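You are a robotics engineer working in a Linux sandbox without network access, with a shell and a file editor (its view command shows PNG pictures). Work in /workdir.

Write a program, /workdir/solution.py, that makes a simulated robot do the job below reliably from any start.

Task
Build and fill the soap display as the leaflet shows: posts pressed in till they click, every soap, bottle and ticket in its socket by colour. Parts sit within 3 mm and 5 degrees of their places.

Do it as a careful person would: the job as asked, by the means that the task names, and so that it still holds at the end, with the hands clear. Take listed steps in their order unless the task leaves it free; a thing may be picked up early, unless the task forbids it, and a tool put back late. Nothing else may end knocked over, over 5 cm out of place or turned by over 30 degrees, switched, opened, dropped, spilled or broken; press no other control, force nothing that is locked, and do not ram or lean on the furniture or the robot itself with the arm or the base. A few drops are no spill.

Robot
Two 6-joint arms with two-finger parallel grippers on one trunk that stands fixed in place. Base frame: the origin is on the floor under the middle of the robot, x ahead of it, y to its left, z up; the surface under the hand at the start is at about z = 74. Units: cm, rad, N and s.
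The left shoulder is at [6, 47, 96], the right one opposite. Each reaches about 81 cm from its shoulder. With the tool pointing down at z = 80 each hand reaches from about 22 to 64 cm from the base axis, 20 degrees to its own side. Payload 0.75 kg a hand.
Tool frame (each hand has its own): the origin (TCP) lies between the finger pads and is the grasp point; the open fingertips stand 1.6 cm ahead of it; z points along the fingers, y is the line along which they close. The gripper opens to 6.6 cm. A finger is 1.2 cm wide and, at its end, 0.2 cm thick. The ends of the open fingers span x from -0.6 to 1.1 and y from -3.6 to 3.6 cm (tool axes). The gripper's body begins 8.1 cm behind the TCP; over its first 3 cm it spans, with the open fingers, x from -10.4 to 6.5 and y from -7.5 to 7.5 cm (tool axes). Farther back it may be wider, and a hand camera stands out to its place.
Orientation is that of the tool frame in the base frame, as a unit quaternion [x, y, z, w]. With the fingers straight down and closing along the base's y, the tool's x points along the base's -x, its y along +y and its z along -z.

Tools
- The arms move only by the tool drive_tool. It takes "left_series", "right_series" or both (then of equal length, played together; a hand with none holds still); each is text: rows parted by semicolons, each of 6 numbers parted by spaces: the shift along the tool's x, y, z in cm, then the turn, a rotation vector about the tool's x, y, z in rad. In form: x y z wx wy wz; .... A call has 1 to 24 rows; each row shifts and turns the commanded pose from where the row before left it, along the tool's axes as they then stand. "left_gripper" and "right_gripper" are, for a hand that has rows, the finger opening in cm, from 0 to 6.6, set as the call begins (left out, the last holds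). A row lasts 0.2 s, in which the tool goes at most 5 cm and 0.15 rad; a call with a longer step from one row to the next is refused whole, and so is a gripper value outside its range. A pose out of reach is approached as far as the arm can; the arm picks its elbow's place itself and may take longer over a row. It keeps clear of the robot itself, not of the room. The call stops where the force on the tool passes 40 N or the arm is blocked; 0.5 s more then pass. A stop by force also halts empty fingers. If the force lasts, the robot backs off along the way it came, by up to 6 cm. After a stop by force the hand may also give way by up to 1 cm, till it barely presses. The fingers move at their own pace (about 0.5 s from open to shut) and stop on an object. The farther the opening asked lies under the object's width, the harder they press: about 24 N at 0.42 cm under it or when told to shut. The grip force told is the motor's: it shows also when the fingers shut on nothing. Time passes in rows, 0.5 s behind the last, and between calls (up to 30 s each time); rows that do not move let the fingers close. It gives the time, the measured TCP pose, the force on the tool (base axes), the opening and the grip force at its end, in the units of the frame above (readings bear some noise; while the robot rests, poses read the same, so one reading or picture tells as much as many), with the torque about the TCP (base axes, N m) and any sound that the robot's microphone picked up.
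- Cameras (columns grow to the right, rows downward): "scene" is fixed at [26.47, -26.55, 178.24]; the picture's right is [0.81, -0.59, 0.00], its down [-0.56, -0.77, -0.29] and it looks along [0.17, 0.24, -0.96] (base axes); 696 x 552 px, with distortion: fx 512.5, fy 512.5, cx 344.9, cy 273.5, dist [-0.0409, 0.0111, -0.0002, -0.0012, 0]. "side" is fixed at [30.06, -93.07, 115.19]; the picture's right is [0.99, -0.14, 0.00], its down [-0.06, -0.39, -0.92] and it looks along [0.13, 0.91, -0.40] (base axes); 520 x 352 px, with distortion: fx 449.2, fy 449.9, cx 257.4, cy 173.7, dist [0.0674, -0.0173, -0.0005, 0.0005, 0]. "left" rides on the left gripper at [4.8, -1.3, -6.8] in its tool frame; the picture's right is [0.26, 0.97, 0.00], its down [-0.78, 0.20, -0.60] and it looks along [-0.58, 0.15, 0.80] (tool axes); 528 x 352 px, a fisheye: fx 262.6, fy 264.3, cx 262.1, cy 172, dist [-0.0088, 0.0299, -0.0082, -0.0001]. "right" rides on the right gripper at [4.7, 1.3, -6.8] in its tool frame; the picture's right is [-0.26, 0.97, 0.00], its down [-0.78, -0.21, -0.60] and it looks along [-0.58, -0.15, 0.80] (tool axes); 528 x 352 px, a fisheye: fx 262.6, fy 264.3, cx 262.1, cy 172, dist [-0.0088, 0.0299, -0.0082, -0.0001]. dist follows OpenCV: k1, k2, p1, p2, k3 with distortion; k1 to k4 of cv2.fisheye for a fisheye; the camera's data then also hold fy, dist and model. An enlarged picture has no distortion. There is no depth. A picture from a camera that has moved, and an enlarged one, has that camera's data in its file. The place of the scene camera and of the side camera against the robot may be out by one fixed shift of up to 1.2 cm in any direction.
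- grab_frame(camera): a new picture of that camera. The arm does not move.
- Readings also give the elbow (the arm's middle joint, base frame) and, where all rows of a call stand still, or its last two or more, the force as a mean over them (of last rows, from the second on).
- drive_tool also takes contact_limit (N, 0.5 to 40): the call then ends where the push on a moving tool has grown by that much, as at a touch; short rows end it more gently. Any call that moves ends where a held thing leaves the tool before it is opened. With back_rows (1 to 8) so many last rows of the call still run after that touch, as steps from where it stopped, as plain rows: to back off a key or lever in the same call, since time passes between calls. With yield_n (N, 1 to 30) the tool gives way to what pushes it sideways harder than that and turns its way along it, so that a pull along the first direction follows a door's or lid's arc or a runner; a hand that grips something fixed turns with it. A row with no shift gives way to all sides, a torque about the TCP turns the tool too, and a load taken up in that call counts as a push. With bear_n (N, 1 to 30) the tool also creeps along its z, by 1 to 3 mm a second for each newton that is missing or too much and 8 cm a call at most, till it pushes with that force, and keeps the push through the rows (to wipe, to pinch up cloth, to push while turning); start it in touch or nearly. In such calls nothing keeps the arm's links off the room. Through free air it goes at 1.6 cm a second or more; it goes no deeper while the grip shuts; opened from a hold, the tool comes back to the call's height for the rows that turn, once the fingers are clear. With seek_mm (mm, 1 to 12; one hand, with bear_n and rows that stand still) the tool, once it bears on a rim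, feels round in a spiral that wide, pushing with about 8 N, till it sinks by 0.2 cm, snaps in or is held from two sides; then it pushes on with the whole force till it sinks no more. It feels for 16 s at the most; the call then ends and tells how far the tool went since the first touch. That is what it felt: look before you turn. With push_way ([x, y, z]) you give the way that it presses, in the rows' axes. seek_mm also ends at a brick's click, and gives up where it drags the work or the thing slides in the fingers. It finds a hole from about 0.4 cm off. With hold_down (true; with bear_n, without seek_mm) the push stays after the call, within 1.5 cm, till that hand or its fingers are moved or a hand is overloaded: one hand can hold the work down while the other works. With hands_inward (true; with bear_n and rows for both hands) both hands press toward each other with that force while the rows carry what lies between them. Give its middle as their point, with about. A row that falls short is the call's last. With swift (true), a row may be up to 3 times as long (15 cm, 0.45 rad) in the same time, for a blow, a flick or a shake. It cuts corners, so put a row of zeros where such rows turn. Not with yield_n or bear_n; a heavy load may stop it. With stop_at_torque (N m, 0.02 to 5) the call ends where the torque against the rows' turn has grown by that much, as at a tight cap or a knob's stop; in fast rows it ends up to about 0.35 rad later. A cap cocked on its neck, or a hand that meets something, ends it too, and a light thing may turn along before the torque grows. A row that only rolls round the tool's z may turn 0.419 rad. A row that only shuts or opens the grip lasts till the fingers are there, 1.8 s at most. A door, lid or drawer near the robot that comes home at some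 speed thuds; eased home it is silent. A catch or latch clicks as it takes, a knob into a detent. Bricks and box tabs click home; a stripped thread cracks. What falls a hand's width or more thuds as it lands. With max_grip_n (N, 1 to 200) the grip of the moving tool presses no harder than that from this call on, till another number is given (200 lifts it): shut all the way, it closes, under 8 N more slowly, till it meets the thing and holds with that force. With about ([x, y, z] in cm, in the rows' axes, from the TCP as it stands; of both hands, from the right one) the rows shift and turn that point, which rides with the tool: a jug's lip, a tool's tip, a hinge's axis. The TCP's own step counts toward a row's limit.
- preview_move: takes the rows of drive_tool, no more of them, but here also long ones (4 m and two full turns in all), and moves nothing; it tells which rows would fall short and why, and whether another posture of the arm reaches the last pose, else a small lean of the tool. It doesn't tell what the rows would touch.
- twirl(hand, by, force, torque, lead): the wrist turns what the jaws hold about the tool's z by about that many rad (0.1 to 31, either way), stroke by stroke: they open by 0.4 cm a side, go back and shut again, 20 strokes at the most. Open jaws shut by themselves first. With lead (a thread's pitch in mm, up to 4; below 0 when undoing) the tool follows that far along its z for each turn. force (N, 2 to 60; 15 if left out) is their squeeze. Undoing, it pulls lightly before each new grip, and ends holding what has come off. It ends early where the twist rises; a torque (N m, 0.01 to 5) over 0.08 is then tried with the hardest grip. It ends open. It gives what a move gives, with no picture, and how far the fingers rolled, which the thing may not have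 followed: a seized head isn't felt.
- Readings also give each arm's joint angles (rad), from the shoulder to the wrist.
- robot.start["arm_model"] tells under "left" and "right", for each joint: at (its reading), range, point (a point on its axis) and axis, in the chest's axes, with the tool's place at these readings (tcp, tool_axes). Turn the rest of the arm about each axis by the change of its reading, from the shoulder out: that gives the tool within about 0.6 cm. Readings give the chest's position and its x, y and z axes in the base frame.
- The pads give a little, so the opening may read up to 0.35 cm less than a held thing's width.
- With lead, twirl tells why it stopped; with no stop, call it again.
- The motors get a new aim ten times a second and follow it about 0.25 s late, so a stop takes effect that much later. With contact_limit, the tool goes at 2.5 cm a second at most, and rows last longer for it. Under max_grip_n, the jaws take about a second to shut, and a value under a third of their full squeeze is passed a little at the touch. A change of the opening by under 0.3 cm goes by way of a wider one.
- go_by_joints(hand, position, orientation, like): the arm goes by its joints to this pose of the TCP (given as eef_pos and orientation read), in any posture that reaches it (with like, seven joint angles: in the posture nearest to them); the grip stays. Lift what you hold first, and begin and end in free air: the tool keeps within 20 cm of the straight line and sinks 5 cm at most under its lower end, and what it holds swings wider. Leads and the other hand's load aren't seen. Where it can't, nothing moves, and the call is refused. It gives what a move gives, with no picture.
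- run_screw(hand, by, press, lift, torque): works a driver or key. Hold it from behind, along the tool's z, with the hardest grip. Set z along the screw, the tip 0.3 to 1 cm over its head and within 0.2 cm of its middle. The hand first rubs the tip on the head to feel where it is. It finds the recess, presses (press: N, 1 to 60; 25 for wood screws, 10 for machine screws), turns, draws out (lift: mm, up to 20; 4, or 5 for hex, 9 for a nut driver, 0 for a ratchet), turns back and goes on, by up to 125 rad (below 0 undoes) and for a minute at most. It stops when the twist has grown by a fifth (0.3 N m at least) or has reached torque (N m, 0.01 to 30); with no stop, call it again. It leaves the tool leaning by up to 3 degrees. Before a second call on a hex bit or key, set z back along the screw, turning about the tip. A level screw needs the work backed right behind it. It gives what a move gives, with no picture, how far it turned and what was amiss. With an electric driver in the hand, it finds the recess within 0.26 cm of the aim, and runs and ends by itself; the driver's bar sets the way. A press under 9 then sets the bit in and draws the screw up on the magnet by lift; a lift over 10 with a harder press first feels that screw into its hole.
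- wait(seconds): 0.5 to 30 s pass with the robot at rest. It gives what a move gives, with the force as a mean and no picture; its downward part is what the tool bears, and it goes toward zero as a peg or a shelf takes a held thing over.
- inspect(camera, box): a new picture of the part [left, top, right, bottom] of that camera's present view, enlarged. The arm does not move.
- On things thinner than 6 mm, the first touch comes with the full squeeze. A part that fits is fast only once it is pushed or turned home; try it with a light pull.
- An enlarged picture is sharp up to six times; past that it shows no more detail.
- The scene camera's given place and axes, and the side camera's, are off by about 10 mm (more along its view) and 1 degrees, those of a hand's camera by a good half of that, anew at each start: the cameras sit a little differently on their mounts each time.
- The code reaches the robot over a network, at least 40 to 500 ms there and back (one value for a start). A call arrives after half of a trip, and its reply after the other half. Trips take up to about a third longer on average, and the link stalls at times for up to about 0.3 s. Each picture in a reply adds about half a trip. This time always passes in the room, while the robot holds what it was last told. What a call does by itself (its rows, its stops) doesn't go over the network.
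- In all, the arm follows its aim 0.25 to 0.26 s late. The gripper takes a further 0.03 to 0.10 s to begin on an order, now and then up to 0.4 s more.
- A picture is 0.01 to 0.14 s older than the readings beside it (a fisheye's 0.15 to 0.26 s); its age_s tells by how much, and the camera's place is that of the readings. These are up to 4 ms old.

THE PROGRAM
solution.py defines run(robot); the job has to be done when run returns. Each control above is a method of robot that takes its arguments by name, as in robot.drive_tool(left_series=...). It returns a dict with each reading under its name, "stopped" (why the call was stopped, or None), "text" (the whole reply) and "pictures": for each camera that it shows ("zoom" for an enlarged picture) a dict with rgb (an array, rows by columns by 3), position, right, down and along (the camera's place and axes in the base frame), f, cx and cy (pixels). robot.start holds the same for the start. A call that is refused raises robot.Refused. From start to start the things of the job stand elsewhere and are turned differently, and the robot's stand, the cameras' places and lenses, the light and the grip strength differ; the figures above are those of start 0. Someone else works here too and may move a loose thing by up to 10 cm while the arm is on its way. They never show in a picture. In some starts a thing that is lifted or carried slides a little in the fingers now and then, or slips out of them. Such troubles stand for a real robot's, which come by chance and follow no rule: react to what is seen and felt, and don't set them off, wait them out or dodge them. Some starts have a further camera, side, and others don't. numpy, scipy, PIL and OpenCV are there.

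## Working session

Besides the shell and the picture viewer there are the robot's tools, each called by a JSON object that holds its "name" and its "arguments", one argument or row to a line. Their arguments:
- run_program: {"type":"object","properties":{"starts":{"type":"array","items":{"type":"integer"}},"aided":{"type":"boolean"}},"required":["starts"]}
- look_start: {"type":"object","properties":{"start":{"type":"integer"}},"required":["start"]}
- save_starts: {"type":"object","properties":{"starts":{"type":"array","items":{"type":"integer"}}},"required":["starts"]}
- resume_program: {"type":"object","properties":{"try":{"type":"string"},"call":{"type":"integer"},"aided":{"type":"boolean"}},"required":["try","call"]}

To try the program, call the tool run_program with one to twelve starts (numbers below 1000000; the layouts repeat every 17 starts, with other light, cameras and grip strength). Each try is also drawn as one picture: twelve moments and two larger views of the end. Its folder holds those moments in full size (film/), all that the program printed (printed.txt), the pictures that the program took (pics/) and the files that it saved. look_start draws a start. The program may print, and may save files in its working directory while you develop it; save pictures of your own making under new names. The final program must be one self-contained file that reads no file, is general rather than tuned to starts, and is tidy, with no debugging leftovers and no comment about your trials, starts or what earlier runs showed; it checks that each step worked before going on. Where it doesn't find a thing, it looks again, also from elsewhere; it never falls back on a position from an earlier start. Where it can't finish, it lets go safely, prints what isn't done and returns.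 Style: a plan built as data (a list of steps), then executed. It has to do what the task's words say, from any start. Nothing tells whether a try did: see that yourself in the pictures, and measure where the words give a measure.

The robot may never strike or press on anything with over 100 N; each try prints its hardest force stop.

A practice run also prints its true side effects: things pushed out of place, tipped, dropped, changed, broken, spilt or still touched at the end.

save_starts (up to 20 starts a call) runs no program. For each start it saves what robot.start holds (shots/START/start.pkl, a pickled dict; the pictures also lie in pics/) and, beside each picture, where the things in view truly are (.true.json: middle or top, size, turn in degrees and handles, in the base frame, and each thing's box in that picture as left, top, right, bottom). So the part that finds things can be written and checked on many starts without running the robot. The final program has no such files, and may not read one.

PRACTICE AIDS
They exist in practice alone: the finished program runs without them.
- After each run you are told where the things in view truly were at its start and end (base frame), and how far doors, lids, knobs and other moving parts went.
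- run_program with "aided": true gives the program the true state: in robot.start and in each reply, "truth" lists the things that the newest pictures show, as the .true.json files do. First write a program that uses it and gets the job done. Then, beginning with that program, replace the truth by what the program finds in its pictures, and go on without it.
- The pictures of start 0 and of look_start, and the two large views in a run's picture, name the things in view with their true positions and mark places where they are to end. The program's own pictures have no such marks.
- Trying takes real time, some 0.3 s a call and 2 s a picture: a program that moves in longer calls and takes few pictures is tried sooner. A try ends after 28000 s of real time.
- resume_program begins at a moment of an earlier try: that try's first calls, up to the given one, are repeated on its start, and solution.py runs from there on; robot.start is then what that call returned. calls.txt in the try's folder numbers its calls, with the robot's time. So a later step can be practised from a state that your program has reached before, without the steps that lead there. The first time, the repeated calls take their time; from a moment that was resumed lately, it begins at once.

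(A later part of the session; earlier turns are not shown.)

```bash
cd /workdir && cat src/j_*.py src/k_*.py src/l_*.py src/m_*.py
```

```text
# ---------------------------------------------------------------- moving about and looking

class Worker:
    def __init__(self, robot):
        self.robot = robot
        self.arms = [Arm(robot, "left"), Arm(robot, "right")]
        self.bench = Bench(robot)
        self.planner = Planner(self.arms, self.bench)

    def other(self, arm):
        return self.arms[arm is self.arms[0]]

    def travel(self, arm, q, margin=2.5):
        """Go to a posture by a free way; the other arm withdraws if it has to."""
        other = self.other(arm)
        for attempt, least in enumerate(margin * np.array([1, 0.6, 0.6, 0.3])):
            crowded = attempt == 2 or Router(arm, stacked(other.boxes()), 3.0).room(q[None]) < 3.0
            if crowded and not other.held and q is not arm.PARKED:
                self.park(other)
            route = Router(arm, stacked(self.bench.obstacles(but=[arm.held]) + other.boxes()), least).route(arm.q, q)
            if route:
                for stop in route:
                    arm.swing(stop)
                return
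            log("no route", arm, least, arm.q, q)
        raise Trouble(f"the {arm} finds no free way")

    def park(self, *arms):
        for arm in arms or sorted(self.arms, key=lambda one: -one.tool()[2, 3]):
            if np.abs(arm.q - arm.PARKED).max() > 0.1:
                self.travel(arm, arm.PARKED)

    def lookouts(self, arm, count):
        """Postures from which the hand's camera sees the parts, chosen to tell most about the arm's errors."""
        random, tries = np.random.default_rng(0), 1500
        marks = [thing.middle() for kind in ("base", "base", "shelf", "post", "rack") for thing in self.bench.all(kind)]
        turn = about_z(random.uniform(0, 7, tries))
        R = turn @ about_y(math.pi - random.uniform(0, 1.3, tries)) @ about_z(random.uniform(0, 7, tries)) @ arm.mount[:3, :3]
        eyes = np.array(marks)[random.integers(len(marks), size=tries)] - random.uniform(24, 34, (tries, 1)) * R[..., 2]
        T = (pose(eyes, R) @ inv(arm.mount))
        q = arm.chain.postures(T[(R[:, 2, 2] < -0.55) & (T[:, 2, 3] > TABLE + 15) & (T[:, 0, 3] > 27)]).reshape(-1, 6)
        q = q[(arm.chain.strain(q) < 2.5) & (q[:, 0] < 1.3)]
        q = q[Router(arm, stacked(self.bench.obstacles()), 6.0).room(q) > 6.0]
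        seen = arm.camera(q, np.zeros(18))
        J = np.stack([gap(seen, arm.camera(q, 0.01 * step)) / SIGHTING / 0.01 for step in np.diag(ARM_ERRORS)], -1)
        known, told, chosen = np.eye(18), J.transpose(0, 2, 1) @ J, []
        for _ in range(count):
            chosen.append(np.argmax(np.linalg.slogdet(known + told)[1]))
            known = known + told[chosen[-1]]
        return sorted(q[chosen], key=lambda posture: posture[3])

    def calibrate(self):
        """Picture the parts from many postures; adjust parts and cameras together; fit each arm's errors."""
        bench, shots = self.bench, {}
        marks = [thing for thing in bench.things if thing.kind in ("base", "shelf", "support", "header", "soap", "post")]

        def register(view, covariance):
            prior = view.T
            search(view, covariance, contours([view], marks, bench.things))
            return Fit([view], marks, {view: covariance}, bench.things, {view: prior}).support(view)

        def fit_arms():
            for arm_ in self.arms:
                own = [(q_, view.T) for view, (by, q_) in shots.items() if by is arm_ and view in good]
                if len(own) < 4:
                    raise Trouble(f"the camera of the {arm_} does not make out the parts")
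                arm_.calibrate(*map(np.array, zip(*own)))

        for arm in self.arms:
            for q in self.lookouts(arm, 9):
                self.travel(arm, q, 5.0)
                arm.grip(6.6)
                view = arm.view()
                shots[view] = arm, arm.q
            self.park(arm)
            arm.lens.grey = np.median([view.grey for view, (by, _) in shots.items() if by is arm], axis=0)
        for shift, turn in ((1.5, 0.05), (0.4, 0.015)):
            good = []
            for view, (arm, q) in shots.items():
                view.T = arm.chain.forward(q) @ arm.mount
                share, count = register(view, spread(shift, turn))
                if share > 0.5 and count > 80:
                    good.append(view)
            fit_arms()
        before = bench.top.T
        free = {view: spread(1, 0.03) for view in [*good, bench.top]}
        free.update({thing: on_its_level(thing, 0.2, 0.03) for thing in marks})
        fit = Fit([*good, bench.top], marks, free, bench.things, reaches=(5, 3))
        log("bundle", [round(float(fit.support(v)[0]), 2) for v in good], gap(before, bench.top.T))
        fit_arms()
        log("cal", np.round([norm(gap(arm.chain.forward(q) @ arm.mount, view.T)[:3]) for view, (arm, q) in shots.items()], 2))
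        bench.scene.whole.T = bench.top.T @ inv(before) @ bench.scene.whole.T


# ---------------------------------------------------------------- watching the work

class Watcher(Worker):
    def watch(self, arm, thing, goal, postures):
        """Bring the other hand's camera to where it sees a part above its goal, across the working hand's view."""
        other, random, tries = self.other(arm), np.random.default_rng(0), 2500
        edges = thing.shape.hulls[0][0] if thing.shape.drums else thing.shape.edges[:, :3]
        edges = random.choice(edges[edges[:, 2] < 2.5], 40)
        marks = apply(goal, edges) + random.uniform(1.3, 2.6, (40, 1)) * EZ
        target = marks.mean(0)
        R = (about_z(random.uniform(0, 7, tries)) @ about_y(math.pi - random.uniform(0.5, 1.4, tries))
             @ about_z(random.uniform(0, 7, tries)))
        q = other.chain.postures(pose(target - random.uniform(24, 44, (tries, 1)) * R[..., 2], R) @ inv(other.mount)).reshape(-1, 6)
        q = np.vstack([other.q, q[other.chain.strain(q) < 2.5][:400]])
        in_the_way = self.bench.obstacles() + [b for posture in (arm.q, *postures) for b in arm.boxes(posture)] + thing.boxes(goal)
        q = q[Router(other, stacked(in_the_way), 6.0).room(q) > 6.0][:120]
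        screens = [(T, half) for T, half in self.bench.standing(but=[thing]) if norm(T[:3, 3] - target) < 30] + arm.boxes(postures[0])
        own_sight, merits = unit(target - (arm.chain.forward(postures[0]) @ arm.mount)[:3, 3]), []
        for posture, camera in zip(q, other.chain.forward(q) @ other.mount):
            sight, way = unit(target - camera[:3, 3]), norm((posture - other.q) * Router.SWEEP)
            merits.append(2 * np.mean(~blocked(camera[:3, 3], marks, screens)) - abs(sight @ own_sight) ** 2 - (sight[2] + 0.55) ** 2
                          - norm(target - camera[:3, 3]) / 80 - way / 1000 - 0.15 * (way > 1) - 9 * (sight @ camera[:3, 2] < 0.985))
        if not merits:
            self.park(other)
        elif np.any(q[np.argmax(merits)] != other.q):
            self.travel(other, q[np.argmax(merits)], 4.0)
        if other.opening < 6.3:
            other.grip(6.6)

    def views_of(self, arm, thing):
        """Pictures of a thing by the working hand, by the other hand, and from above as far as the arms allow."""
        other, scene = self.other(arm), self.bench.scene
        views = [arm.view()]
        points = np.vstack([thing.corners(), thing.T[:3, 3] + CORNERS * (5, 5, 2)])
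        camera = other.tool() @ other.mount
        if unit(thing.T[:3, 3] - camera[:3, 3]) @ camera[:3, 2] > 0.9:
            views.append(other.view(points))
            views[-1].hidden_by += arm.boxes()
        screens = arm.boxes() + other.boxes()
        if np.mean(blocked(scene.whole.T[:3, 3], thing.corners(), screens)) < 0.5:
            for view in filter(None, [scene.close_up(points)]):
                view.hidden_by = screens
                views.append(view)
        return views

    def measure(self, arm, thing, step, covariance, expected):
        """Locate a part together with the display; give the pose in which it would sit, and how well it was seen."""
        bench, views = self.bench, self.views_of(arm, thing)
        owners = [part for part in bench.seated if part.kind == step.into]
        free = {view: spread(0.08, 0.002) for view in views}
        free[bench.base] = on_its_level(bench.base, 0.3, 0.02)
        priors = {body: body.T for body in free}
        search(bench.base, free[bench.base], contours(views, [bench.base], bench.things))
        Fit(views, [bench.base], free, bench.things, priors, reaches=(7,))
        bench.follow_base()
        for part in owners:
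            free[part], priors[part] = spread([0.07, 0.07, 0.04], [0.012, 0.012 * (part.kind != "shelf") + 0.002, 0.01], part.T), part.T
        free[thing] = covariance
        thing.T = priors[thing] = expected()
        for body in (*owners, thing):
            search(body, free[body], contours(views, [body], bench.things))
        fit = Fit(views, [thing, bench.base, *owners], free, bench.things, priors)
        snap(fit, views, "m")
        log("  measure", [np.round(fit.support(thing, v), 2) for v in views], "base", [fit.support(bench.base, v)[1] for v in views],
            gap(priors[bench.base], bench.base.T)[[0, 1, 5]], "sd", np.sqrt(np.diag(fit.doubt(thing)))[:3].round(2))
        seat = bench.base.T @ pose(step.seat)
        if owners:
            rims = [np.r_[bench.seated[part][:2, 3] if len(owners) > 1 else step.seat[:2], step.seat[2] + step.depth] for part in owners]
            nominal = apply(bench.base.T, rims)
            seen = np.array([apply(part.T @ inv(bench.seated[part]), rim) for part, rim in zip(owners, rims)])
            turn = wrap(heading(seen[-1] - seen[0]) - heading(nominal[-1] - nominal[0]))
            log("  owners", (seen - nominal).round(2).tolist(), [np.round(fit.support(p), 2) for p in owners])
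            seat = nudged(seat, np.r_[(seen - nominal).mean(0), 0, 0, turn])
        bench.follow_base()
        return seat, fit.support(thing)

    def sight(self, arm, thing):
        """Place a resting thing more exactly, by a picture of the hand's camera."""
        view, covariance, before = arm.view(), on_its_level(thing, 0.4, 0.08), thing.T
        search(thing, covariance, contours([view], [thing], self.bench.things))
        fit = Fit([view], [thing], {thing: covariance, view: spread(0.07, 0.003)}, self.bench.things)
        snap(fit, [view], "s")
        share, count = fit.support(thing)
        log("  sight", thing, share, count, gap(before, thing.T)[[0, 1, 5]])
        if share < 0.4:
            thing.T = before
            raise Trouble(f"the {thing} is no longer where it was")


# ---------------------------------------------------------------- taking, seating and sliding

class Handler(Watcher):
    def reach_for(self, arm, thing, hold, q, width):
        """Bring the fingers round a thing and shut them."""
        self.travel(arm, arm.chain.nearest(backed_off(thing.T @ hold), q))
        arm.move(backed_off(thing.T @ hold, 4), opening=width + SPREAD_TO_TAKE)
        self.sight(arm, thing)
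        T = thing.T @ hold
        arm.move(backed_off(T, 1.5), 1.0)
        arm.move(T, 1.0)
        arm.settle(T, 0.25)
        arm.grip(0)
        log("  shut", gap(arm.tool(), T)[:3].round(2), arm.opening, width)
        if not width - 0.55 < arm.opening < width + 0.3 or arm.opening < 0.08:
            raise Trouble(f"the fingers did not close on the {thing} as they should")

    def take(self, move):
        arm, thing = move.arm, move.thing
        self.reach_for(arm, thing, move.take.hold, move.take.q, move.width)
        arm.held, arm.in_hand = thing, inv(move.put.hold)
        arm.move(shifted(arm.tool(), LIFT * EZ), 1.0)

    def let_go(self, arm, thing):
        """Open the fingers as far as the neighbours allow, and back off."""
        T, obstacles, width = arm.tool(), stacked(self.bench.standing(but=[thing, self.bench.base])), arm.opening + 0.2
        for spread_ in (1.5, 1.1, 0.8, SPREAD_TO_LEAVE):
            local, halves = stacked(finger_boxes(width + spread_))
            if clearance(T @ local, halves, obstacles) > 0.25:
                break
        arm.held = None
        arm.grip(width + spread_)
        arm.move(backed_off(T), 1.0, rest=False)

    def gauge(self, move):
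        """Find how the part lies in the hand, and the pose of its seat."""
        arm, thing = move.arm, move.thing
        was = arm.in_hand
        covariance = spread([0.45, 0.15, 0.45], [0.025, 0.1, 0.025], arm.tool() @ pose(PAD), thing.T[:3, 3])
        seat, (share, count) = self.measure(arm, thing, move.step, covariance, lambda: arm.tool() @ was)
        if share < 0.35:
            raise Trouble(f"the {thing} is not to be seen in the hand")
        arm.in_hand = inv(arm.tool()) @ thing.T
        log("  gauge: pad at", apply(inv(arm.in_hand), PAD).round(2), "was", apply(inv(was), PAD).round(2),
            "turn", gap(was, arm.in_hand)[3:].round(2), "off", gap(np.eye(4), inv(seat) @ thing.T).round(2), arm.opening)
        return seat

    def peck(self, arm, seat, depth, bias, extra):
        """Lower the part onto its socket, and on home if it seems to go in; give its pose as seen from the seat."""
        def lower(heights):
            arm.glide([seat @ nudged(pose(height * EZ), bias) @ inv(arm.in_hand) for height in heights], rest=False)
            off_ = gap(np.eye(4), inv(seat) @ arm.held.T)
            log("   peck to %.1f" % heights[-1], off_.round(2), arm.force.round(0), "SNAP" * ("snap" in arm.said))
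            return off_

        off = lower(depth + np.array([0.7, 0.7, 0.45, 0.1, -0.25, -0.6]))
        if off[2] < depth - 0.1 or norm(off[:2]) < 0.1:
            off = lower(np.arange(-extra, depth - 0.7, 0.35)[::-1])
        return off

    def seat(self, move):
        arm, thing, step = move.arm, move.thing, move.step
        seat, bias = self.bench.base.T @ pose(step.seat), np.zeros(6)
        self.travel(arm, arm.chain.nearest(shifted(seat, (step.depth + 3) * EZ) @ move.put.hold, move.put.q))
        for attempt in range(18):
            if attempt % 3 == 0:
                arm.move(shifted(seat, (step.depth + 1.5) * EZ) @ inv(arm.in_hand), 1.0)
                seat = self.gauge(move)
            off = self.peck(arm, seat, step.depth, bias, 1.3 if step.kind == "post" else 0.6)
            if "snap" in arm.said or off[2] < 0.4 and step.kind != "post":
                break
            bias[[0, 1, 5]] -= 0.7 * off[[0, 1, 5]]
            bias[:2] += self.planner.random.normal(size=2) * 0.01 * attempt
        else:
            raise Trouble(f"the {thing} does not go in")
        log("  SEATED", thing, "pecks", attempt + 1)
        arm.glide([arm.tool()])
        self.let_go(arm, thing)
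        seat, (share, count) = self.measure(arm, thing, step, spread(0.2, 0.03, thing.T), lambda: self.bench.base.T @ pose(step.seat))
        log("  verify", gap(np.eye(4), inv(self.bench.base.T @ pose(step.seat)) @ thing.T).round(2))
        self.bench.seated[thing] = pose(step.seat)
        self.bench.follow_base()

    def set_down(self, move):
        arm, thing = move.arm, move.thing
        T = move.goal @ move.put.hold
        self.travel(arm, arm.chain.nearest(shifted(T, LIFT * EZ), move.put.q))
        arm.glide([shifted(T, height * EZ) for height in (3, 2, 1.2, 0.7, 0.3, 0, -0.3)], rest=False)
        log("  set down", gap(T, arm.tool()).round(2))
        arm.glide([arm.tool()])
        thing.T = thing.resting(squared_up(thing.T[:3, :3]), thing.middle(), thing.corners(move.goal)[:, 2].min())
        self.let_go(arm, thing)
        self.sight(arm, thing)

    def carry(self, move):
        arm, thing = move.arm, move.thing
        log("=== carry", thing, move.step and move.step.seat, arm, move.cost, "pad", apply(move.put.hold, PAD).round(1), "dir", move.put.hold[:3, 2].round(1))
        if move.step:
            T = move.goal @ move.put.hold
            postures = [arm.chain.nearest(tool, move.put.q) for tool in (shifted(T, 2.5 * EZ), backed_off(T), shifted(T, 8 * EZ))]
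            self.watch(arm, thing, move.goal, postures + [move.take.q])
        self.take(move)
        if move.step:
            self.seat(move)
        else:
            self.set_down(move)

    def slide(self, stroke):
        """Grip a wall of the base and draw it along a path, leading by as much as the soft arm falls behind."""
        arm, base, grip = stroke.arm, self.bench.base, stroke.grip
        log("=== slide", arm, apply(grip.T, PAD).round(1), gap(stroke.path[0], stroke.path[-1])[[0, 1, 5]])
        self.park(self.other(arm))
        self.reach_for(arm, base, grip.T, stroke.q, grip.width)
        hold, lead = inv(base.T) @ arm.tool(), np.zeros(3)
        tools = base.T @ inv(stroke.path[0]) @ stroke.path @ hold
        marks = [*range(0, len(tools) - 1, 3), len(tools) - 1, len(tools) - 1]
        try:
            for a, b in zip(marks, marks[1:]):
                arm.glide([shifted(T, lead) for T in line(tools[a], tools[b], 0.9)], rest=False)
                behind = gap(arm.tool() @ pose(PAD), tools[b] @ pose(PAD))
                log("   behind", behind.round(2), arm.force.round(0), arm.opening)
                lead += 0.7 * behind[:3]
                if norm(lead) > 5 or arm.opening < grip.width - 0.8:
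                    break
            arm.glide([arm.tool()])
        finally:
            R = about_z(heading((arm.tool() @ inv(hold))[:3, 0]))
            base.T = pose(np.r_[(apply(arm.tool(), PAD) - R @ apply(hold, PAD))[:2], base.T[2, 3]], R)
            self.bench.follow_base()
        self.let_go(arm, base)
        views, covariance, felt = [arm.view(), self.bench.scene.close_up(base.corners())], on_its_level(base, 1.0, 0.12), base.T
        views[1].hidden_by = arm.boxes()
        for some in (views[1:], views):
            search(base, covariance, contours(some, [base], self.bench.things))
            fit = Fit(some, [base], {base: covariance, views[0]: spread(0.1, 0.003)}, self.bench.things)
            self.bench.follow_base()
            covariance = covariance / 25
        snap(fit, views, "b")
        log("  slid: to plan", gap(stroke.path[-1], base.T)[[0, 1, 5]], "to felt", gap(felt, base.T)[[0, 1, 5]], [fit.support(v) for v in views])
        if fit.support(base)[0] < 0.45:
            raise Trouble("the base is not where the hand left it")


# ---------------------------------------------------------------- the job

class Job(Handler):
    def undone(self):
        return [step for step in PLAN if not any(np.allclose(T[:3, 3], step.seat) for T in self.bench.seated.values())]

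    def bring_within_reach(self, steps):
        for _ in range(10):
            shift = self.planner.shift_for(steps)
            if not shift.strokes:
                return
            for thing in shift.blockers:
                self.carry(self.planner.aside(thing, shift.strokes))
            self.slide(shift.strokes[0])
            save(self)

    def build(self):
        placed_for = None
        while self.undone():
            step = self.undone()[0]
            stage, = [kinds for kinds in STAGES if step.kind in kinds]
            if stage != placed_for:
                self.bring_within_reach([other for other in self.undone() if other.kind in stage])
                placed_for = stage
            move = self.planner.next_move(step)
            if np.isinf(move.cost):
                raise Trouble(f"no way for {step}")
            self.carry(move)
            save(self)
```

```bash
cd /workdir && cat dev/rec.py dev/full.py dev/lib.py dev/pl.py dev/pt dev/ed.py dev/lg build.sh; cat dev/plan_test.py
```

```text
# ---- development recorder
import pickle, time, builtins, traceback, sys, os
class Rec:
    def __init__(self, robot, n=0):
        global REC
        REC=self
        self._r=robot; self.start=robot.start; self.Refused=robot.Refused; self.truth=None
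        self._f=open('calls.pkl','wb'); self.n=n; self.t=0; self._save('start',{},robot.start)
    def _save(self,name,k,r):
        r=dict(r)
        if r.get('pictures'):
            r['pictures']={c:dict(p,rgb=cv2.imencode('.png',p['rgb'],[cv2.IMWRITE_PNG_COMPRESSION,1])[1]) for c,p in r['pictures'].items()}
        pickle.dump((name,k,r),self._f); self._f.flush()
    def __getattr__(self,name):
        fn=getattr(self._r,name)
        def call(**k):
            r=fn(**k); self.n+=1; self.t=r.get('time',self.t); self._save(name,k,r); self.truth=r.get('truth',self.truth)
            if r.get('stopped') or r.get('sound') or r.get('sounds'): log('  !!',name,r.get('stopped'),r.get('sound'),r.get('sounds'))
            return r
        return call
_logf=None;REC=None;_t0=time.time()
def log(*a):
    global _logf
    if _logf is None: _logf=open('log.txt','w')
    with np.printoptions(precision=3,suppress=True,linewidth=250):
        builtins.print('[%d %.0f]'%((REC.n,REC.t) if REC else (0,0)),*[round(float(x),3) if isinstance(x,float) else x for x in a],file=_logf,flush=True)
class _P(pickle.Pickler):
    def persistent_id(s,o):
        if isinstance(o,Rec): return ('robot',)
        if isinstance(o,Shape): return ('shape',[k for k,v in SHAPES.items() if v is o][0])
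        if isinstance(o,type) and globals().get(o.__name__) is o and o.__module__==Rec.__module__: return ('class',o.__name__)
class _U(pickle.Unpickler):
    def persistent_load(s,i):
        if i==('class','FixedCamera'): return SceneCamera
        return REC if i[0]=='robot' else SHAPES[i[1]] if i[0]=='shape' else globals()[i[1]]
def save(w,name=None):
    if not name: w.bench.top=None
    top=getattr(w.bench,'top',None)
    if top: top.maps={}
    with open('state_%s.pkl'%(name or REC.n),'wb') as f: _P(f).dump((REC.n,w.__dict__))
    log('saved',name or '','real %.0f'%(time.time()-_t0),truth_note(w))
def load(cls,robot,path):
    r=Rec(robot) if robot else None
    n,d=_U(open(path,'rb')).load();w=cls.__new__(cls);w.__dict__.update(d)
    if r: r.n=n
    w.planner=Planner(w.arms,w.bench)
    for a in w.arms: a.sounds=''
    if not hasattr(w.arms[0],'lens'):
        f=open(os.path.dirname(path)+'/calls.pkl','rb');C=[pickle.load(f) for _ in range(n)]
        for a in w.arms:
            V=[View(dict(c[2]['pictures'][a.side],rgb=cv2.imdecode(c[2]['pictures'][a.side]['rgb'],1))) for c in C if c[0]=='grab_frame' and c[1]['camera']==a.side]
            a.lens=V[0];a.lens.grey=np.median([v.grey for v in V],axis=0)
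    return w
def show(p,level=150):
    i=(p['rgb'] if isinstance(p,dict) else p)[:,:,::-1].astype(float); return np.ascontiguousarray(np.clip(i*level/np.percentile(i,80),0,255).astype(np.uint8))
def draw(fit,view,scale=1):
    im=cv2.resize(show(view.rgb),None,fx=scale,fy=scale,interpolation=cv2.INTER_CUBIC)
    for c in fit.contours:
        if c.view is view:
            for p,b in zip(view.project(apply(c.thing.T,c.points)),c.belief):
                cv2.circle(im,tuple((((p+.5)*scale-.5)*8).astype(int)),6,(0,255,0) if b>.4 else (0,0,255),-1,cv2.LINE_AA,3)
    return im
def snap(fit,views,name):
    os.makedirs('fit',exist_ok=True)
    for i,v in enumerate(views): cv2.imwrite('fit/%04d_%s_%d.jpg'%(REC.n,name,i),draw(fit,v))
def truth_note(w):
    if not REC.truth: return ''
    B=[t for t in REC.truth if t['name']=='display base']
    if not B or not w.bench.seated: return ''
    B=pose(np.array(B[0]['centre'])+1.1*EZ,about_z(np.radians(B[0]['yaw'])));x,T=list(w.bench.seated.items())[-1]
    c=(x.corners(T).max(0)+x.corners(T).min(0))/2
    t=min(REC.truth,key=lambda t:norm(apply(inv(B),t['centre'])-c))
    e=apply(inv(B),t['centre'])-c
    return 'TRUTH %s %s tilt %s'%(t['name'],e.round(1),t.get('tilt')) if norm(e)<2 else ''
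def resume(robot):
    """load the saved state that fits the robot's present readings"""
    import glob,json
    key=json.load(open('/workdir/dev/resume.json'))
    return load(Job,robot,key)
def run(robot):
    try:
        w=Job(Rec(robot));w.park();w.bench.survey();w.calibrate();save(w,'cal');w.build();w.park();log('DONE')
    except Exception: log(traceback.format_exc())
import glob,pickle,sys,os,json
for _f in sorted(glob.glob('/workdir/src/*.py')): exec(compile(open(_f).read(),_f,'exec'))
exec(compile(open('/workdir/dev/rec.py').read(),'rec','exec'))
def log(*a): print(*a)
sys.path.insert(0,'/workdir')
from mont import mont
np.set_printoptions(precision=3,suppress=True,linewidth=200)
def calls(run):
    f=open(glob.glob(f'/workdir/runs/*{run}')[0]+'/calls.pkl','rb');out=[]
    while True:
        try: out.append(pickle.load(f))
        except Exception: return out
def pic(c,cam=None):
    p=c[2]['pictures'];p=dict(p[cam] if cam else list(p.values())[0])
    p['rgb']=cv2.imdecode(p['rgb'],1);return p
def show(p,level=150):
    i=(p['rgb'] if isinstance(p,dict) else p)[:,:,::-1].astype(float); return np.ascontiguousarray(np.clip(i*level/np.percentile(i,80),0,255).astype(np.uint8))
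def chains(st):
    ch=pose(st['chest position'],np.array(st['chest axes']).T)
    return {s:Chain(st['arm_model'][s],ch) for s in('left','right')}
def readT(r,s): return pose(r[s+'_eef_pos'],Rotation.from_quat(r[s+'_orientation']).as_matrix())
def draw(fit,view,scale=1):
    im=cv2.resize(show(view.rgb),None,fx=scale,fy=scale,interpolation=cv2.INTER_CUBIC)
    for c in fit.contours:
        if c.view is view:
            for p,b in zip(view.project(apply(c.thing.T,c.points)),c.belief):
                cv2.circle(im,tuple((((p+.5)*scale-.5)*8).astype(int)),8,(0,255,0) if b>.4 else (0,0,255),-1,cv2.LINE_AA,3)
    return im
def truth_things(tr):
    out=[]
    for t in tr:
        n=t['name'].split();R=about_z(np.radians(t['yaw']));c=np.array(t['centre'])
        foot=c-[0,0,t['size'][2]/2]
        if n[-1]=='base': out.append(Thing('base','wood',pose(c+[0,0,1.1],R)))
        elif n[-1]=='shelf': out.append(Thing('shelf','wood',pose(foot,R)))
        elif n[-1]=='board': out.append(Thing('header','teal',pose(foot,R)))
        elif n[-1]=='box': out.append(Thing('soap',n[0],pose(foot,R)))
        elif n[-1]=='ticket': out.append(Thing('ticket',n[0],pose(foot,R)))
    return out
def readq(ch,r,h):
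    T=readT(r,h);q=np.array(r[h+'_joint angles'])[JOINTS]
    W=np.r_[[1/.006]*3,[1/.0006]*3];J=ch.jacobian(q)*W[:,None]
    return q+np.linalg.solve(J.T@J+np.eye(6)/.0004**2,J.T@(W*gap(ch.forward(q),T)))
def rect(v,O,a,b,ra,rb,s,gam=1):
    A,B=np.meshgrid(np.arange(*ra,1/s),np.arange(*rb,1/s));im=v.sample(v.project(np.array(O,float)+A[...,None]*a+B[...,None]*b),v.rgb)
    im=np.clip((im[...,::-1]/150.)**gam*255,0,255).astype(np.uint8).copy()
    for i in range(int(np.ceil(ra[0])),int(ra[1])+1):
        for j in range(int(np.ceil(rb[0])),int(rb[1])+1):
            if s>8 or i%10==j%10==0: cv2.circle(im,(int((i-ra[0])*s),int((j-rb[0])*s)),2 if i%5==0 and j%5==0 else int(s>15),(0,0,255) if i==0 or j==0 else (0,255,255),-1)
    return im
class Replay:
    """replays recorded calls in order (skipping those of other names)"""
    class Refused(Exception): pass
    def __init__(s,run):
        s.C=calls(run);s.i=0;s.start=s.dec(s.C[0][2])
    def dec(s,r):
        r=dict(r)
        if r.get('pictures'): r['pictures']={c:dict(p,rgb=cv2.imdecode(p['rgb'],1)) for c,p in r['pictures'].items()}
        return r
    def __getattr__(s,name):
        def call(**k):
            s.i+=1
            while s.C[s.i][0]!=name: s.i+=1
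            return s.dec(s.C[s.i][2])
        return call
def state(s,name='cal',cls=None): return load(cls or Handler,None,sorted(glob.glob(f'/workdir/runs/*{s}/state_{name}.pkl'))[-1])
def plan_pic(b,extra=(),bg=True,sc=.45):
    top=b.top;im=show(top.rgb) if bg else np.full(top.rgb.shape,200,np.uint8)
    for boxes,col in [(b.clutter,(0,0,255)),([x for t in b.things for x in t.boxes()],(0,120,0))]+list(extra):
        for T,h in boxes:
            P=apply(T,CORNERS*h);P[:,2]=TABLE
            cv2.polylines(im,[cv2.convexHull(np.int32(top.project(P)))],True,col,2)
    return cv2.resize(im[250:,250:],None,fx=sc,fy=sc,interpolation=cv2.INTER_AREA)
class Pics:
    """a robot that hands out the pictures taken just before call n"""
    def __init__(s,C,n):
        s.P={};i=n
        while C[i][0] in('grab_frame','inspect'): s.P[C[i][1]['camera']]=C[i];i-=1
    def grab_frame(s,camera,box=None): return {'pictures':{camera:pic(s.P[camera]),'zoom':pic(s.P[camera])}}
    inspect=grab_frame
def at_state(run,n,C=None):
    w=load(Job,None,glob.glob(f'/workdir/runs/*{run}')[0]+f'/state_{n}.pkl');r=Pics(C or calls(run),n)
    for o in (*w.arms,w.bench.scene): o.robot=r
    V={}
    for a in w.arms:
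        if a.side in r.P: V[a.side]=a.view();V[a.side].hidden_by+=w.other(a).boxes()
    if 'scene' in r.P: V['scene']=w.bench.scene.picture();V['scene'].hidden_by=w.arms[0].boxes()+w.arms[1].boxes()
    return w,V
def states(run): return sorted(int(f.split('_')[-1][:-4]) for f in glob.glob(f'/workdir/runs/*{run}/state_[0-9]*.pkl'))
exec(open('/workdir/dev/lib.py').read())
import time
def setup(s,x,y,h,n):
    w=state('014_start%d'%s);b=w.bench;p=w.planner
    b.base.T=pose((x,y,b.base.T[2,3]),about_z(np.radians(h)))
    for st in PLAN[:n]: b.seated[p.parts_for(st)[0]]=pose(st.seat)
    b.follow_base();return w,b,p
def rep(p,t,T,sp):
    for a,s in zip(p.arms,p.stances(t,T,sp)):
        g=GRIPS[t.kind];e=effort(a.chain,T@symmetries(t.kind)[:,None]@g.T)[0]
        i=s.cost.argmin();print('   ',a,'n',np.isfinite(s.cost).sum(),'min',s.cost.min().round(1),'effort n',np.isfinite(e).sum(),e.min().round(1),apply(s.hold[i],PAD),s.hold[i][:3,2])
#!/bin/bash
cd /workdir; export OMP_NUM_THREADS=1 OPENBLAS_NUM_THREADS=1
python3 dev/plan_test.py 170 171 172 173 174 179 "$@" > /tmp/o1 2>&1 & python3 dev/plan_test.py 177 181 182 183 185 186 "$@" > /tmp/o2 2>&1; wait; cat /tmp/o1 /tmp/o2
def ed(f,*pairs):
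    import glob
    p=glob.glob(f'/workdir/src/{f}*')[0] if '/' not in f else f
    s=open(p).read()
    for a,b in zip(pairs[::2],pairs[1::2]):
        if isinstance(a,tuple):
            i=s.index(a[0]);j=s.index(a[1],i) if a[1] else len(s);s=s[:i]+b+s[j:]
        else:
            assert s.count(a)==1,(s.count(a),a)
            s=s.replace(a,b)
    open(p,'w').write(s)
#!/bin/bash
sed -E 's/array\(//g; s/np.float64\(//g; s/\)//g; s/ +/ /g; s/\[ /[/g; s/ \]/]/g; s/ ,/,/g; s/([ [-])0\./\1./g' /workdir/runs/*$1*/log.txt
#!/bin/bash
cd /workdir; cat src/*.py dev/rec.py ${1:-/tmp/e.py} > solution.py; python3 -c "import ast;ast.parse(open('solution.py').read())"
exec(open('/workdir/dev/lib.py').read())
import time
V='-v' in sys.argv
def log(*a):
    if V: print(*[round(float(x),1) if isinstance(x,float) else x for x in a])
def P(T): return '(%.0f,%.0f,%.0f)'%(T[0,3],T[1,3],np.degrees(heading(T[:3,0])))
rng=np.random.default_rng(1)
for s in [a for a in sys.argv[1:] if a[0]!='-']:
    w=state(s);b=w.bench;p=Planner(w.arms,b);out=[s,P(b.base.T)]
    for t in b.all('support'):
        if t.T[1,2]>0: t.T=turned(t.T,math.pi*EZ,t.middle())
    for kinds in STAGES:
        steps=[x for x in PLAN if x.kind in kinds];out.append('\n  ');t=time.time()
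        for _ in range(12):
            A=p.arrangement(steps)
            if not A: break
            for k in A:
                if isinstance(k,Transfer): out.append('aside-%s%s'%(k.thing.kind[:2],P(k.goal)));k.thing.T=k.goal
                else:
                    out.append(k.arm.side[0]+'>'+P(k.path[-1]));b.base.T=k.path[-1]
                    if '-r' in sys.argv: b.base.T=nudged(b.base.T,rng.normal(size=6)*[.4,.4,0,0,0,.04])
                    b.follow_base()
                    if '-r' in sys.argv: break
            if '-r' not in sys.argv: break
        out.append('[%.0fs]'%(time.time()-t))
        for st in steps:
            for _ in range(3):
                y=p.next_move(st);y.thing.T=y.goal
                if y.step or not y.arm: break
                out.append('R'+y.arm.side[0]+('' if y.thing.kind==st.kind else str(y.thing)))
            out.append('%s:%s%.0f'%(st.kind[:2],y.arm.side[0],y.cost))
            b.seated[y.thing]=pose(st.seat);b.follow_base()
    print(*out,flush=True)
```

View /workdir/start0/pics/000_scene.png

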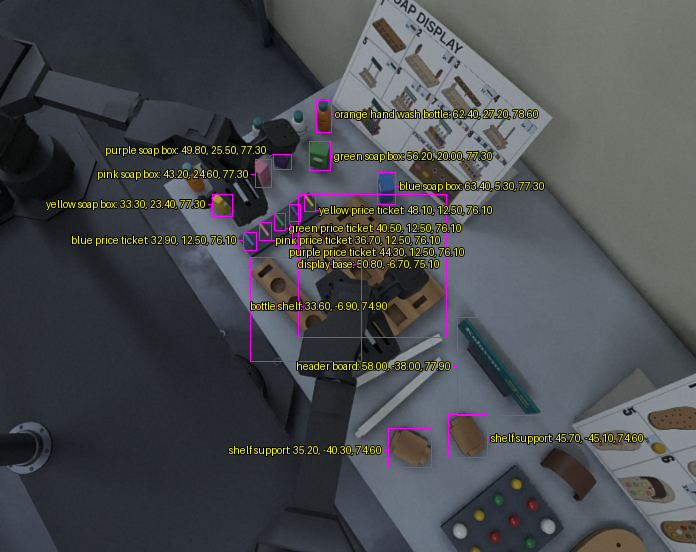

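```bash
cd /workdir && dev/lg 015_start177 | cut -c1-190 | head -150
```

```text
[10 7] ends wood base [.77, .31] [-.006 .004 1.]
[11 7] ends white post [.84, .94] [1. -.003 .]
[12 7] ends white post [.86, .98] [.99 -.143 .003]
[80 133] bundle [.67, .73, .77, .85, .82, .77, .74, .83, .83, .79, .78, .74, .75, .79, .79, .8, .81, .71, .87] [-.16 -.194 -.051 .002 -.002 .]
[80 133] cal [.01 .03 .03 .07 .01 .06 .07 .04 .03 .08 .05 .05 .08 .05 .08 .06 .05 .03]
[80 133] saved cal real 209 
[80 133] rehearsed [45.238 8.146] -93.19 0 [] 9.884 15.238
[80 133] === carry wood support None right arm 10.172 pad [-.4 . 3.] dir [1. . .2]
[83 150] sight wood support .92 103 [-.103 .062 -.006]
[86 155] shut [.04 .1 -.12] 5.08 5.2
[89 161] set down [-.07 .14 .33 .01 -. .]
[93 166] sight wood support .777 87 [-.078 .131 -.013]
[93 166] saved real 246 
[93 166] === carry wood support None right arm 9.603 pad [-.4 . 3.] dir [1. . -.]
[96 171] sight wood support .894 84 [-.031 -.046 -.001]
[99 177] shut [.05 .01 .11] 5.08 5.2
[102 182] set down [-.1 -.09 -.14 -. . .]
[106 187] sight wood support .832 79 [-.129 -.048 -.005]
[106 187] saved real 274 
[106 187] === carry wood support (-12.3, 2.6, 0 left arm 6.073 pad [-.5 . 6.4] dir [.8 . -.6]
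[111 196] sight wood support .941 95 [-.009 .055 .001]
[114 201] shut [.04 -.06 .05] 3.08 3.2
[115 203] refused swing [.843 .573 1.802 1.093 .713 1.246] [.144 .382 1.581 .955 1.277 -1.841]
[122 217] measure [[.89, 76.], [.65, 71.], [.87, 110.]] base [145, 64, 107] [-.012 -.092 -.002] sd [.06 .06 .02]
[122 217] gauge: pad at [-.43 . 6.88] was [-.45 . 6.4] turn [-. .01 -.] off [-.2 -.14 2.01 -.01 .01 .] 3.08
[123 221] peck to .5 [.06 .07 .97 .01 -.01 .] [-. 1. 7.] 
[124 222] peck to -.6 [.23 .03 -.02 . -.01 .01] [-8. 2. 9.] 
[124 222] SEATED wood support pecks 1
[130 227] measure [[.87, 75.], [.68, 62.], [.83, 92.]] base [216, 59, 112] [.004 -.015 .001] sd [.06 .06 .02]
[130 227] verify [-.05 .03 -.07 . . .]
[130 227] saved real 331 TRUTH shelf support [. -.1 -.] tilt 180
[130 227] === carry wood support (12.3, 2.6, 0 right arm .487 pad [.5 -. 3.] dir [-.9 . -.5]
[135 237] sight wood support .988 80 [.048 .075 .002]
[138 242] shut [.07 .07 .01] 5.08 5.2
[145 250] measure [[.94, 66.], [.56, 71.], [.53, 46.]] base [180, 81, 120] [-.022 -.003 .001] sd [.05 .06 .02]
[145 250] gauge: pad at [.35 .16 2.89] was [.45 -. 3.] turn [-. .01 .] off [.15 -.22 2.55 -.01 -.02 -.] 5.08
[146 254] peck to .5 [-.01 .02 1.01 -. .01 -.] [-10. -9. 11.] 
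[147 255] peck to -.6 [-.54 .06 1.03 . .03 .01] [-11. -8. 16.] 
[148 258] peck to .5 [.09 -.12 1.06 -. .01 -.] [-8. -5. 8.] 
[149 260] peck to .5 [.1 .07 1.05 -. .01 -.] [-9. -5. 9.] 
[153 261] measure [[.96, 68.], [.69, 88.], [.57, 50.]] base [174, 84, 114] [-.016 .01 .] sd [.05 .06 .02]
[153 261] gauge: pad at [.32 .17 2.84] was [.35 .16 2.89] turn [-. .15 .01] off [.58 .1 2.36 -.01 -.15 -.01] 5.08
[154 265] peck to .5 [.16 -.1 .93 -. .01 -.] [-9. -6. 8.] 
[155 266] peck to -.6 [.12 -.03 -.02 -. .01 .] [-10. -8. 10.] 
[155 266] SEATED wood support pecks 4
[161 271] measure [[.98, 58.], [.71, 76.], [.59, 65.]] base [87, 87, 147] [-.011 -.005 .] sd [.06 .06 .02]
[161 271] verify [.05 .07 -.05 -. -.01 .]
[161 271] saved real 396 TRUTH shelf support [. .2 -.] tilt 180
[161 271] === carry wood shelf (0, 2.6, 5.5 left arm 1.358 pad [. . .9] dir [.2 . -1.]
[166 281] sight wood shelf .992 132 [.113 .219 .]
[171 289] shut [-.09 -.03 -.05] 5.16 5.2
[178 297] measure [[.98, 126.], [.95, 187.]] base [62, 66] [.072 .036 .] sd [.04 .05 .02]
[178 297] owners [[.11, -.03, -.0], [.01, .11, .01]] [[.75, 12.], [.65, 17.]]
[178 297] gauge: pad at [-.13 .03 .93] was [. . .9] turn [-. -.01 .] off [.13 .02 2.48 -. -. .01] 5.16
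[179 300] peck to .5 [.12 .02 .74 . -.01 -.] [3. -3. 6.] 
[180 302] peck to -.6 [.34 .06 .75 . -.02 .] [-1. 1. 17.] 
[181 304] peck to .5 [-.07 -.14 .73 -. -. -.] [3. -3. 7.] 
[182 305] peck to -.6 [.13 -.06 .72 .01 -.01 .] [3. -2. 16.] 
[183 307] peck to .5 [-.09 .04 .72 . -.01 -.] [-1. -1. 8.] 
[184 308] peck to -.6 [.01 .06 .68 .01 -.01 .] [1. -2. 17.] 
[187 310] measure [[.95, 121.], [.95, 182.]] base [58, 72] [.024 -.006 -.] sd [.04 .05 .02]
[187 310] owners [[-.01, -.0, .0], [-.04, -.02, -.0]] [[.6, 6.], [.6, 6.]]
[187 310] gauge: pad at [-.14 -. 1.61] was [-.13 .03 .93] turn [.01 .01 -.] off [-.1 -.06 1.12 -.02 .02 .] 5.12
[188 313] peck to .5 [-.29 -.1 .25 -. . -.] [2. -2. 2.] 
[189 315] peck to -.6 [-.08 -.03 .03 . -.01 -.] [6. -5. 13.] 
[189 315] SEATED wood shelf pecks 4
[195 320] measure [[.99, 133.], [.94, 196.], [.89, 115.]] base [117, 74, 182] [-.044 -.021 .] sd [.04 .04 .02]
[195 320] owners [[.18, -.05, -.01], [-.02, -.05, -.0]] [[.25, 4.], [.69, 41.]]
[195 320] verify [-.06 -.02 .02 -. -. -.]
[195 320] saved real 473 TRUTH bottle shelf [-. -.1 .] tilt 0
[195 320] rehearsed [30.514 7.465] -91.45 2 [purple soap] 27.376 39.138
[195 320] rehearsed [34.244 7.081] -90.79 2 [purple soap] 28.158 36.27
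[195 320] === carry purple soap None left arm .008 pad [. .4 4.4] dir [-. -.3 -.9]
[199 334] sight purple soap .973 36 [.004 -.004 .003]
[202 340] shut [-.02 -.08 -.1] 3.92 4.0
[207 348] set down [.18 -.14 .09 -.01 -.01 -.]
[211 353] sight purple soap .973 36 [-.033 -.023 -.]
[211 353] === slide left arm [. -6.2 -.3] [-4.764 -1.515 .06]
[216 362] sight wood base .992 121 [-.013 .117 -.001]
[219 367] shut [-.02 .01 -.14] 3.92 3.92
[220 369] behind [-1.98 -1.26 .01 -. .02 -.02] [16. -8. -7.] 3.92
[221 370] behind [-1.51 -1.18 -. -.01 .02 -.05] [14. -2. -7.] 3.92
[222 371] behind [-.36 -.51 -.03 -.01 .01 -.06] [9. 4. -1.] 3.92
[227 377] slid: to plan [-.032 .709 .059] to felt [.021 .022 .004] [(0.992, 124, (0.8571428571428571, 138]
[227 377] saved real 553 TRUTH bottle shelf [-.1 .1 .] tilt 0
[227 377] rehearsed [32.963 6.638] -86.07 1 [] 18.891 32.113
[227 377] rehearsed [27.941 6.997] -87.259 1 [] 25.532 105.397
[227 377] === slide left arm [. -6.2 -.3] [-7.476 -.605 .004]
[231 391] sight wood base .994 161 [-.032 .1 .001]
[237 401] shut [.03 -.15 .04] 3.92 3.92
[238 403] behind [-1.83 -.73 .01 .01 .01 -.03] [13. -7. -9.] 3.92
[239 404] behind [-1.24 -.62 -.02 .01 .01 -.05] [13. -4. -6.] 3.92
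[240 406] behind [-.37 -.36 -.04 -. .01 -.05] [12. -3. -9.] 3.92
[245 411] slid: to plan [-.16 .522 .057] to felt [-.081 -.05 .009] [(0.99375, 159, (0.9289940828402367, 157]
[245 411] saved real 604 TRUTH bottle shelf [.1 .1 .] tilt 0
[245 411] rehearsed [32.802 7.16] -82.776 0 [] 14.495 25.784
[245 411] rehearsed [30.314 7.344] -94.738 1 [] 18.822 104.101
[245 411] === carry white post None right arm 10.719 pad [. .3 10.5] dir [. -1. -.]
[249 425] sight white post .989 91 [.144 .019 -.]
[252 430] shut [.1 -.13 -.06] 1.48 1.6
[256 438] set down [.14 .17 .08 .01 -. .]
[260 443] sight white post .989 91 [-.16 .097 -.01]
[260 443] saved real 653 TRUTH bottle shelf [.1 .1 .] tilt 0
[260 443] === carry white post (-8.0, 6.6, 0 left arm 6.931 pad [-. -.3 14.] dir [. .8 -.6]
[267 454] sight white post .909 120 [-.022 .11 -.003]
[271 460] shut [.07 .12 -.26] 1.48 1.6
[278 469] measure [[.75, 50.], [.79, 85.], [.75, 131.]] base [14, 53, 38] [.06 .015 .002] sd [.07 .06 .04]
[278 469] gauge: pad at [.03 -.44 13.8] was [-. -.3 14.] turn [-.01 . -.] off [.36 .06 2.92 .01 -.01 -.01] 1.48
[279 472] peck to .6 [.08 .38 1.19 .01 -.01 -.] [-2. 3. 8.] 
[280 474] peck to .6 [.08 .26 1.32 .02 -. -.01] [-3. 1. 11.] 
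[281 476] peck to .6 [-.04 .05 1.3 .02 . .] [-. 1. 10.] 
[282 478] peck to -1.3 [.54 1.3 1.22 .05 -.01 -.] [-1. 2. 24.] 
[286 480] measure [[.7, 40.], [.71, 74.], [.78, 103.]] base [9, 50, 42] [.014 -.057 -.001] sd [.07 .07 .05]
[286 480] gauge: pad at [.04 -.4 13.77] was [.03 -.44 13.8] turn [.01 -.11 .01] off [-.58 -1.32 2.44 -.1 .02 .01] 1.48
[287 484] peck to .6 [-.42 -.71 1.23 .02 -. .01] [-1. . 10.] 
[288 486] peck to .6 [-.05 -.54 1.22 .01 -. -.] [-. -. 10.] 
[289 488] peck to .6 [-.14 -.18 1.22 .01 .01 -.] [-3. 3. 8.] 
[293 489] measure [[.81, 44.], [.77, 85.], [.79, 119.]] base [9, 56, 38] [-.017 .029 .] sd [.07 .06 .04]
[293 489] gauge: pad at [.04 -.41 13.73] was [.04 -.4 13.77] turn [-. -.03 .] off [-.19 -.61 2.35 -.03 .01 -.01] 1.48
[294 493] peck to .6 [.23 .05 1.28 .02 -. .] [-. . 10.] 
[295 495] peck to .6 [.02 -.12 1.27 .01 -. -.] [-2. 1. 9.] 
[296 497] peck to .6 [.11 -.02 1.27 .01 -. -.] [-. 1. 9.] 
[300 498] measure [[.79, 42.], [.81, 89.], [.78, 119.]] base [9, 60, 34] [-.013 .018 .] sd [.07 .06 .04]
[300 498] gauge: pad at [.04 -.37 13.68] was [.04 -.41 13.73] turn [-.01 -.04 -.01] off [.13 -.63 2.44 -.04 -.01 -.01] 1.48
[301 502] peck to .6 [.13 .04 1.32 .01 -.01 .01] [-1. . 8.] 
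[302 504] peck to .6 [.17 .08 1.33 .01 -.01 .01] [-. 1. 9.] 
[303 506] peck to .6 [.31 .21 1.29 .02 -. -.] [-1. -1. 9.] 
[307 507] measure [[.81, 43.], [.77, 86.], [.81, 121.]] base [7, 52, 33] [.018 -.031 .001] sd [.07 .07 .05]
[307 507] gauge: pad at [.04 -.37 13.73] was [.04 -.37 13.68] turn [. -.03 -.] off [-.15 -.54 2.15 -.03 .01 .01] 1.48
[308 511] peck to .6 [-.31 .05 1.24 .01 -.01 .] [. 2. 8.] 
[309 513] peck to .6 [-.18 -.35 1.23 .01 -. -.] [-2. 2. 10.] 
[310 515] peck to .6 [.07 -.28 1.25 .01 -.01 -.] [. -. 8.] 
[314 516] measure [[.8, 40.], [.75, 82.], [.75, 116.]] base [6, 53, 28] [-.031 .015 -.001] sd [.07 .07 .05]
[314 516] gauge: pad at [.04 -.36 13.68] was [.04 -.37 13.73] turn [-. -.03 .] off [-.14 -.53 2.37 -.03 .01 -.] 1.48
[315 520] peck to .6 [-.17 .07 .85 . -. .] [1. -2. 4.] 
[316 522] peck to -1.3 [.02 .67 .18 .03 -.01 .01] [-7. 5. 18.] SNAP
[316 522] SEATED white post pecks 16
[322 527] measure [[.9, 65.], [.73, 80.], [.76, 146.]] base [39, 45, 30] [-.026 .046 .001] sd [.07 .07 .06]
[322 527] verify [.01 . .15 . -. -.02]
[322 527] saved real 795 
[322 527] === carry white post None right arm 5.621 pad [. .3 10.5] dir [-. -1. -.]
[326 534] sight white post .935 87 [-.053 -.083 -.001]
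[329 539] shut [-.03 -.13 -.01] 1.48 1.6
[330 541] no route right arm 2.5 [.731 .897 1.019 .048 1.255 -2.365] [.567 .387 1.979 .052 .806 -2.677]
[333 547] set down [.05 .09 .06 . . .]
[337 552] sight white post .946 87 [-.083 .167 -.009]
[337 552] saved real 825 
[337 552] === carry white post (8.0, 6.6, 0 right arm .651 pad [-. -.3 10.5] dir [. .9 -.5]
[345 566] sight white post .989 94 [.138 .101 .001]
[348 572] shut [-.07 .06 -.03] 1.48 1.6
```

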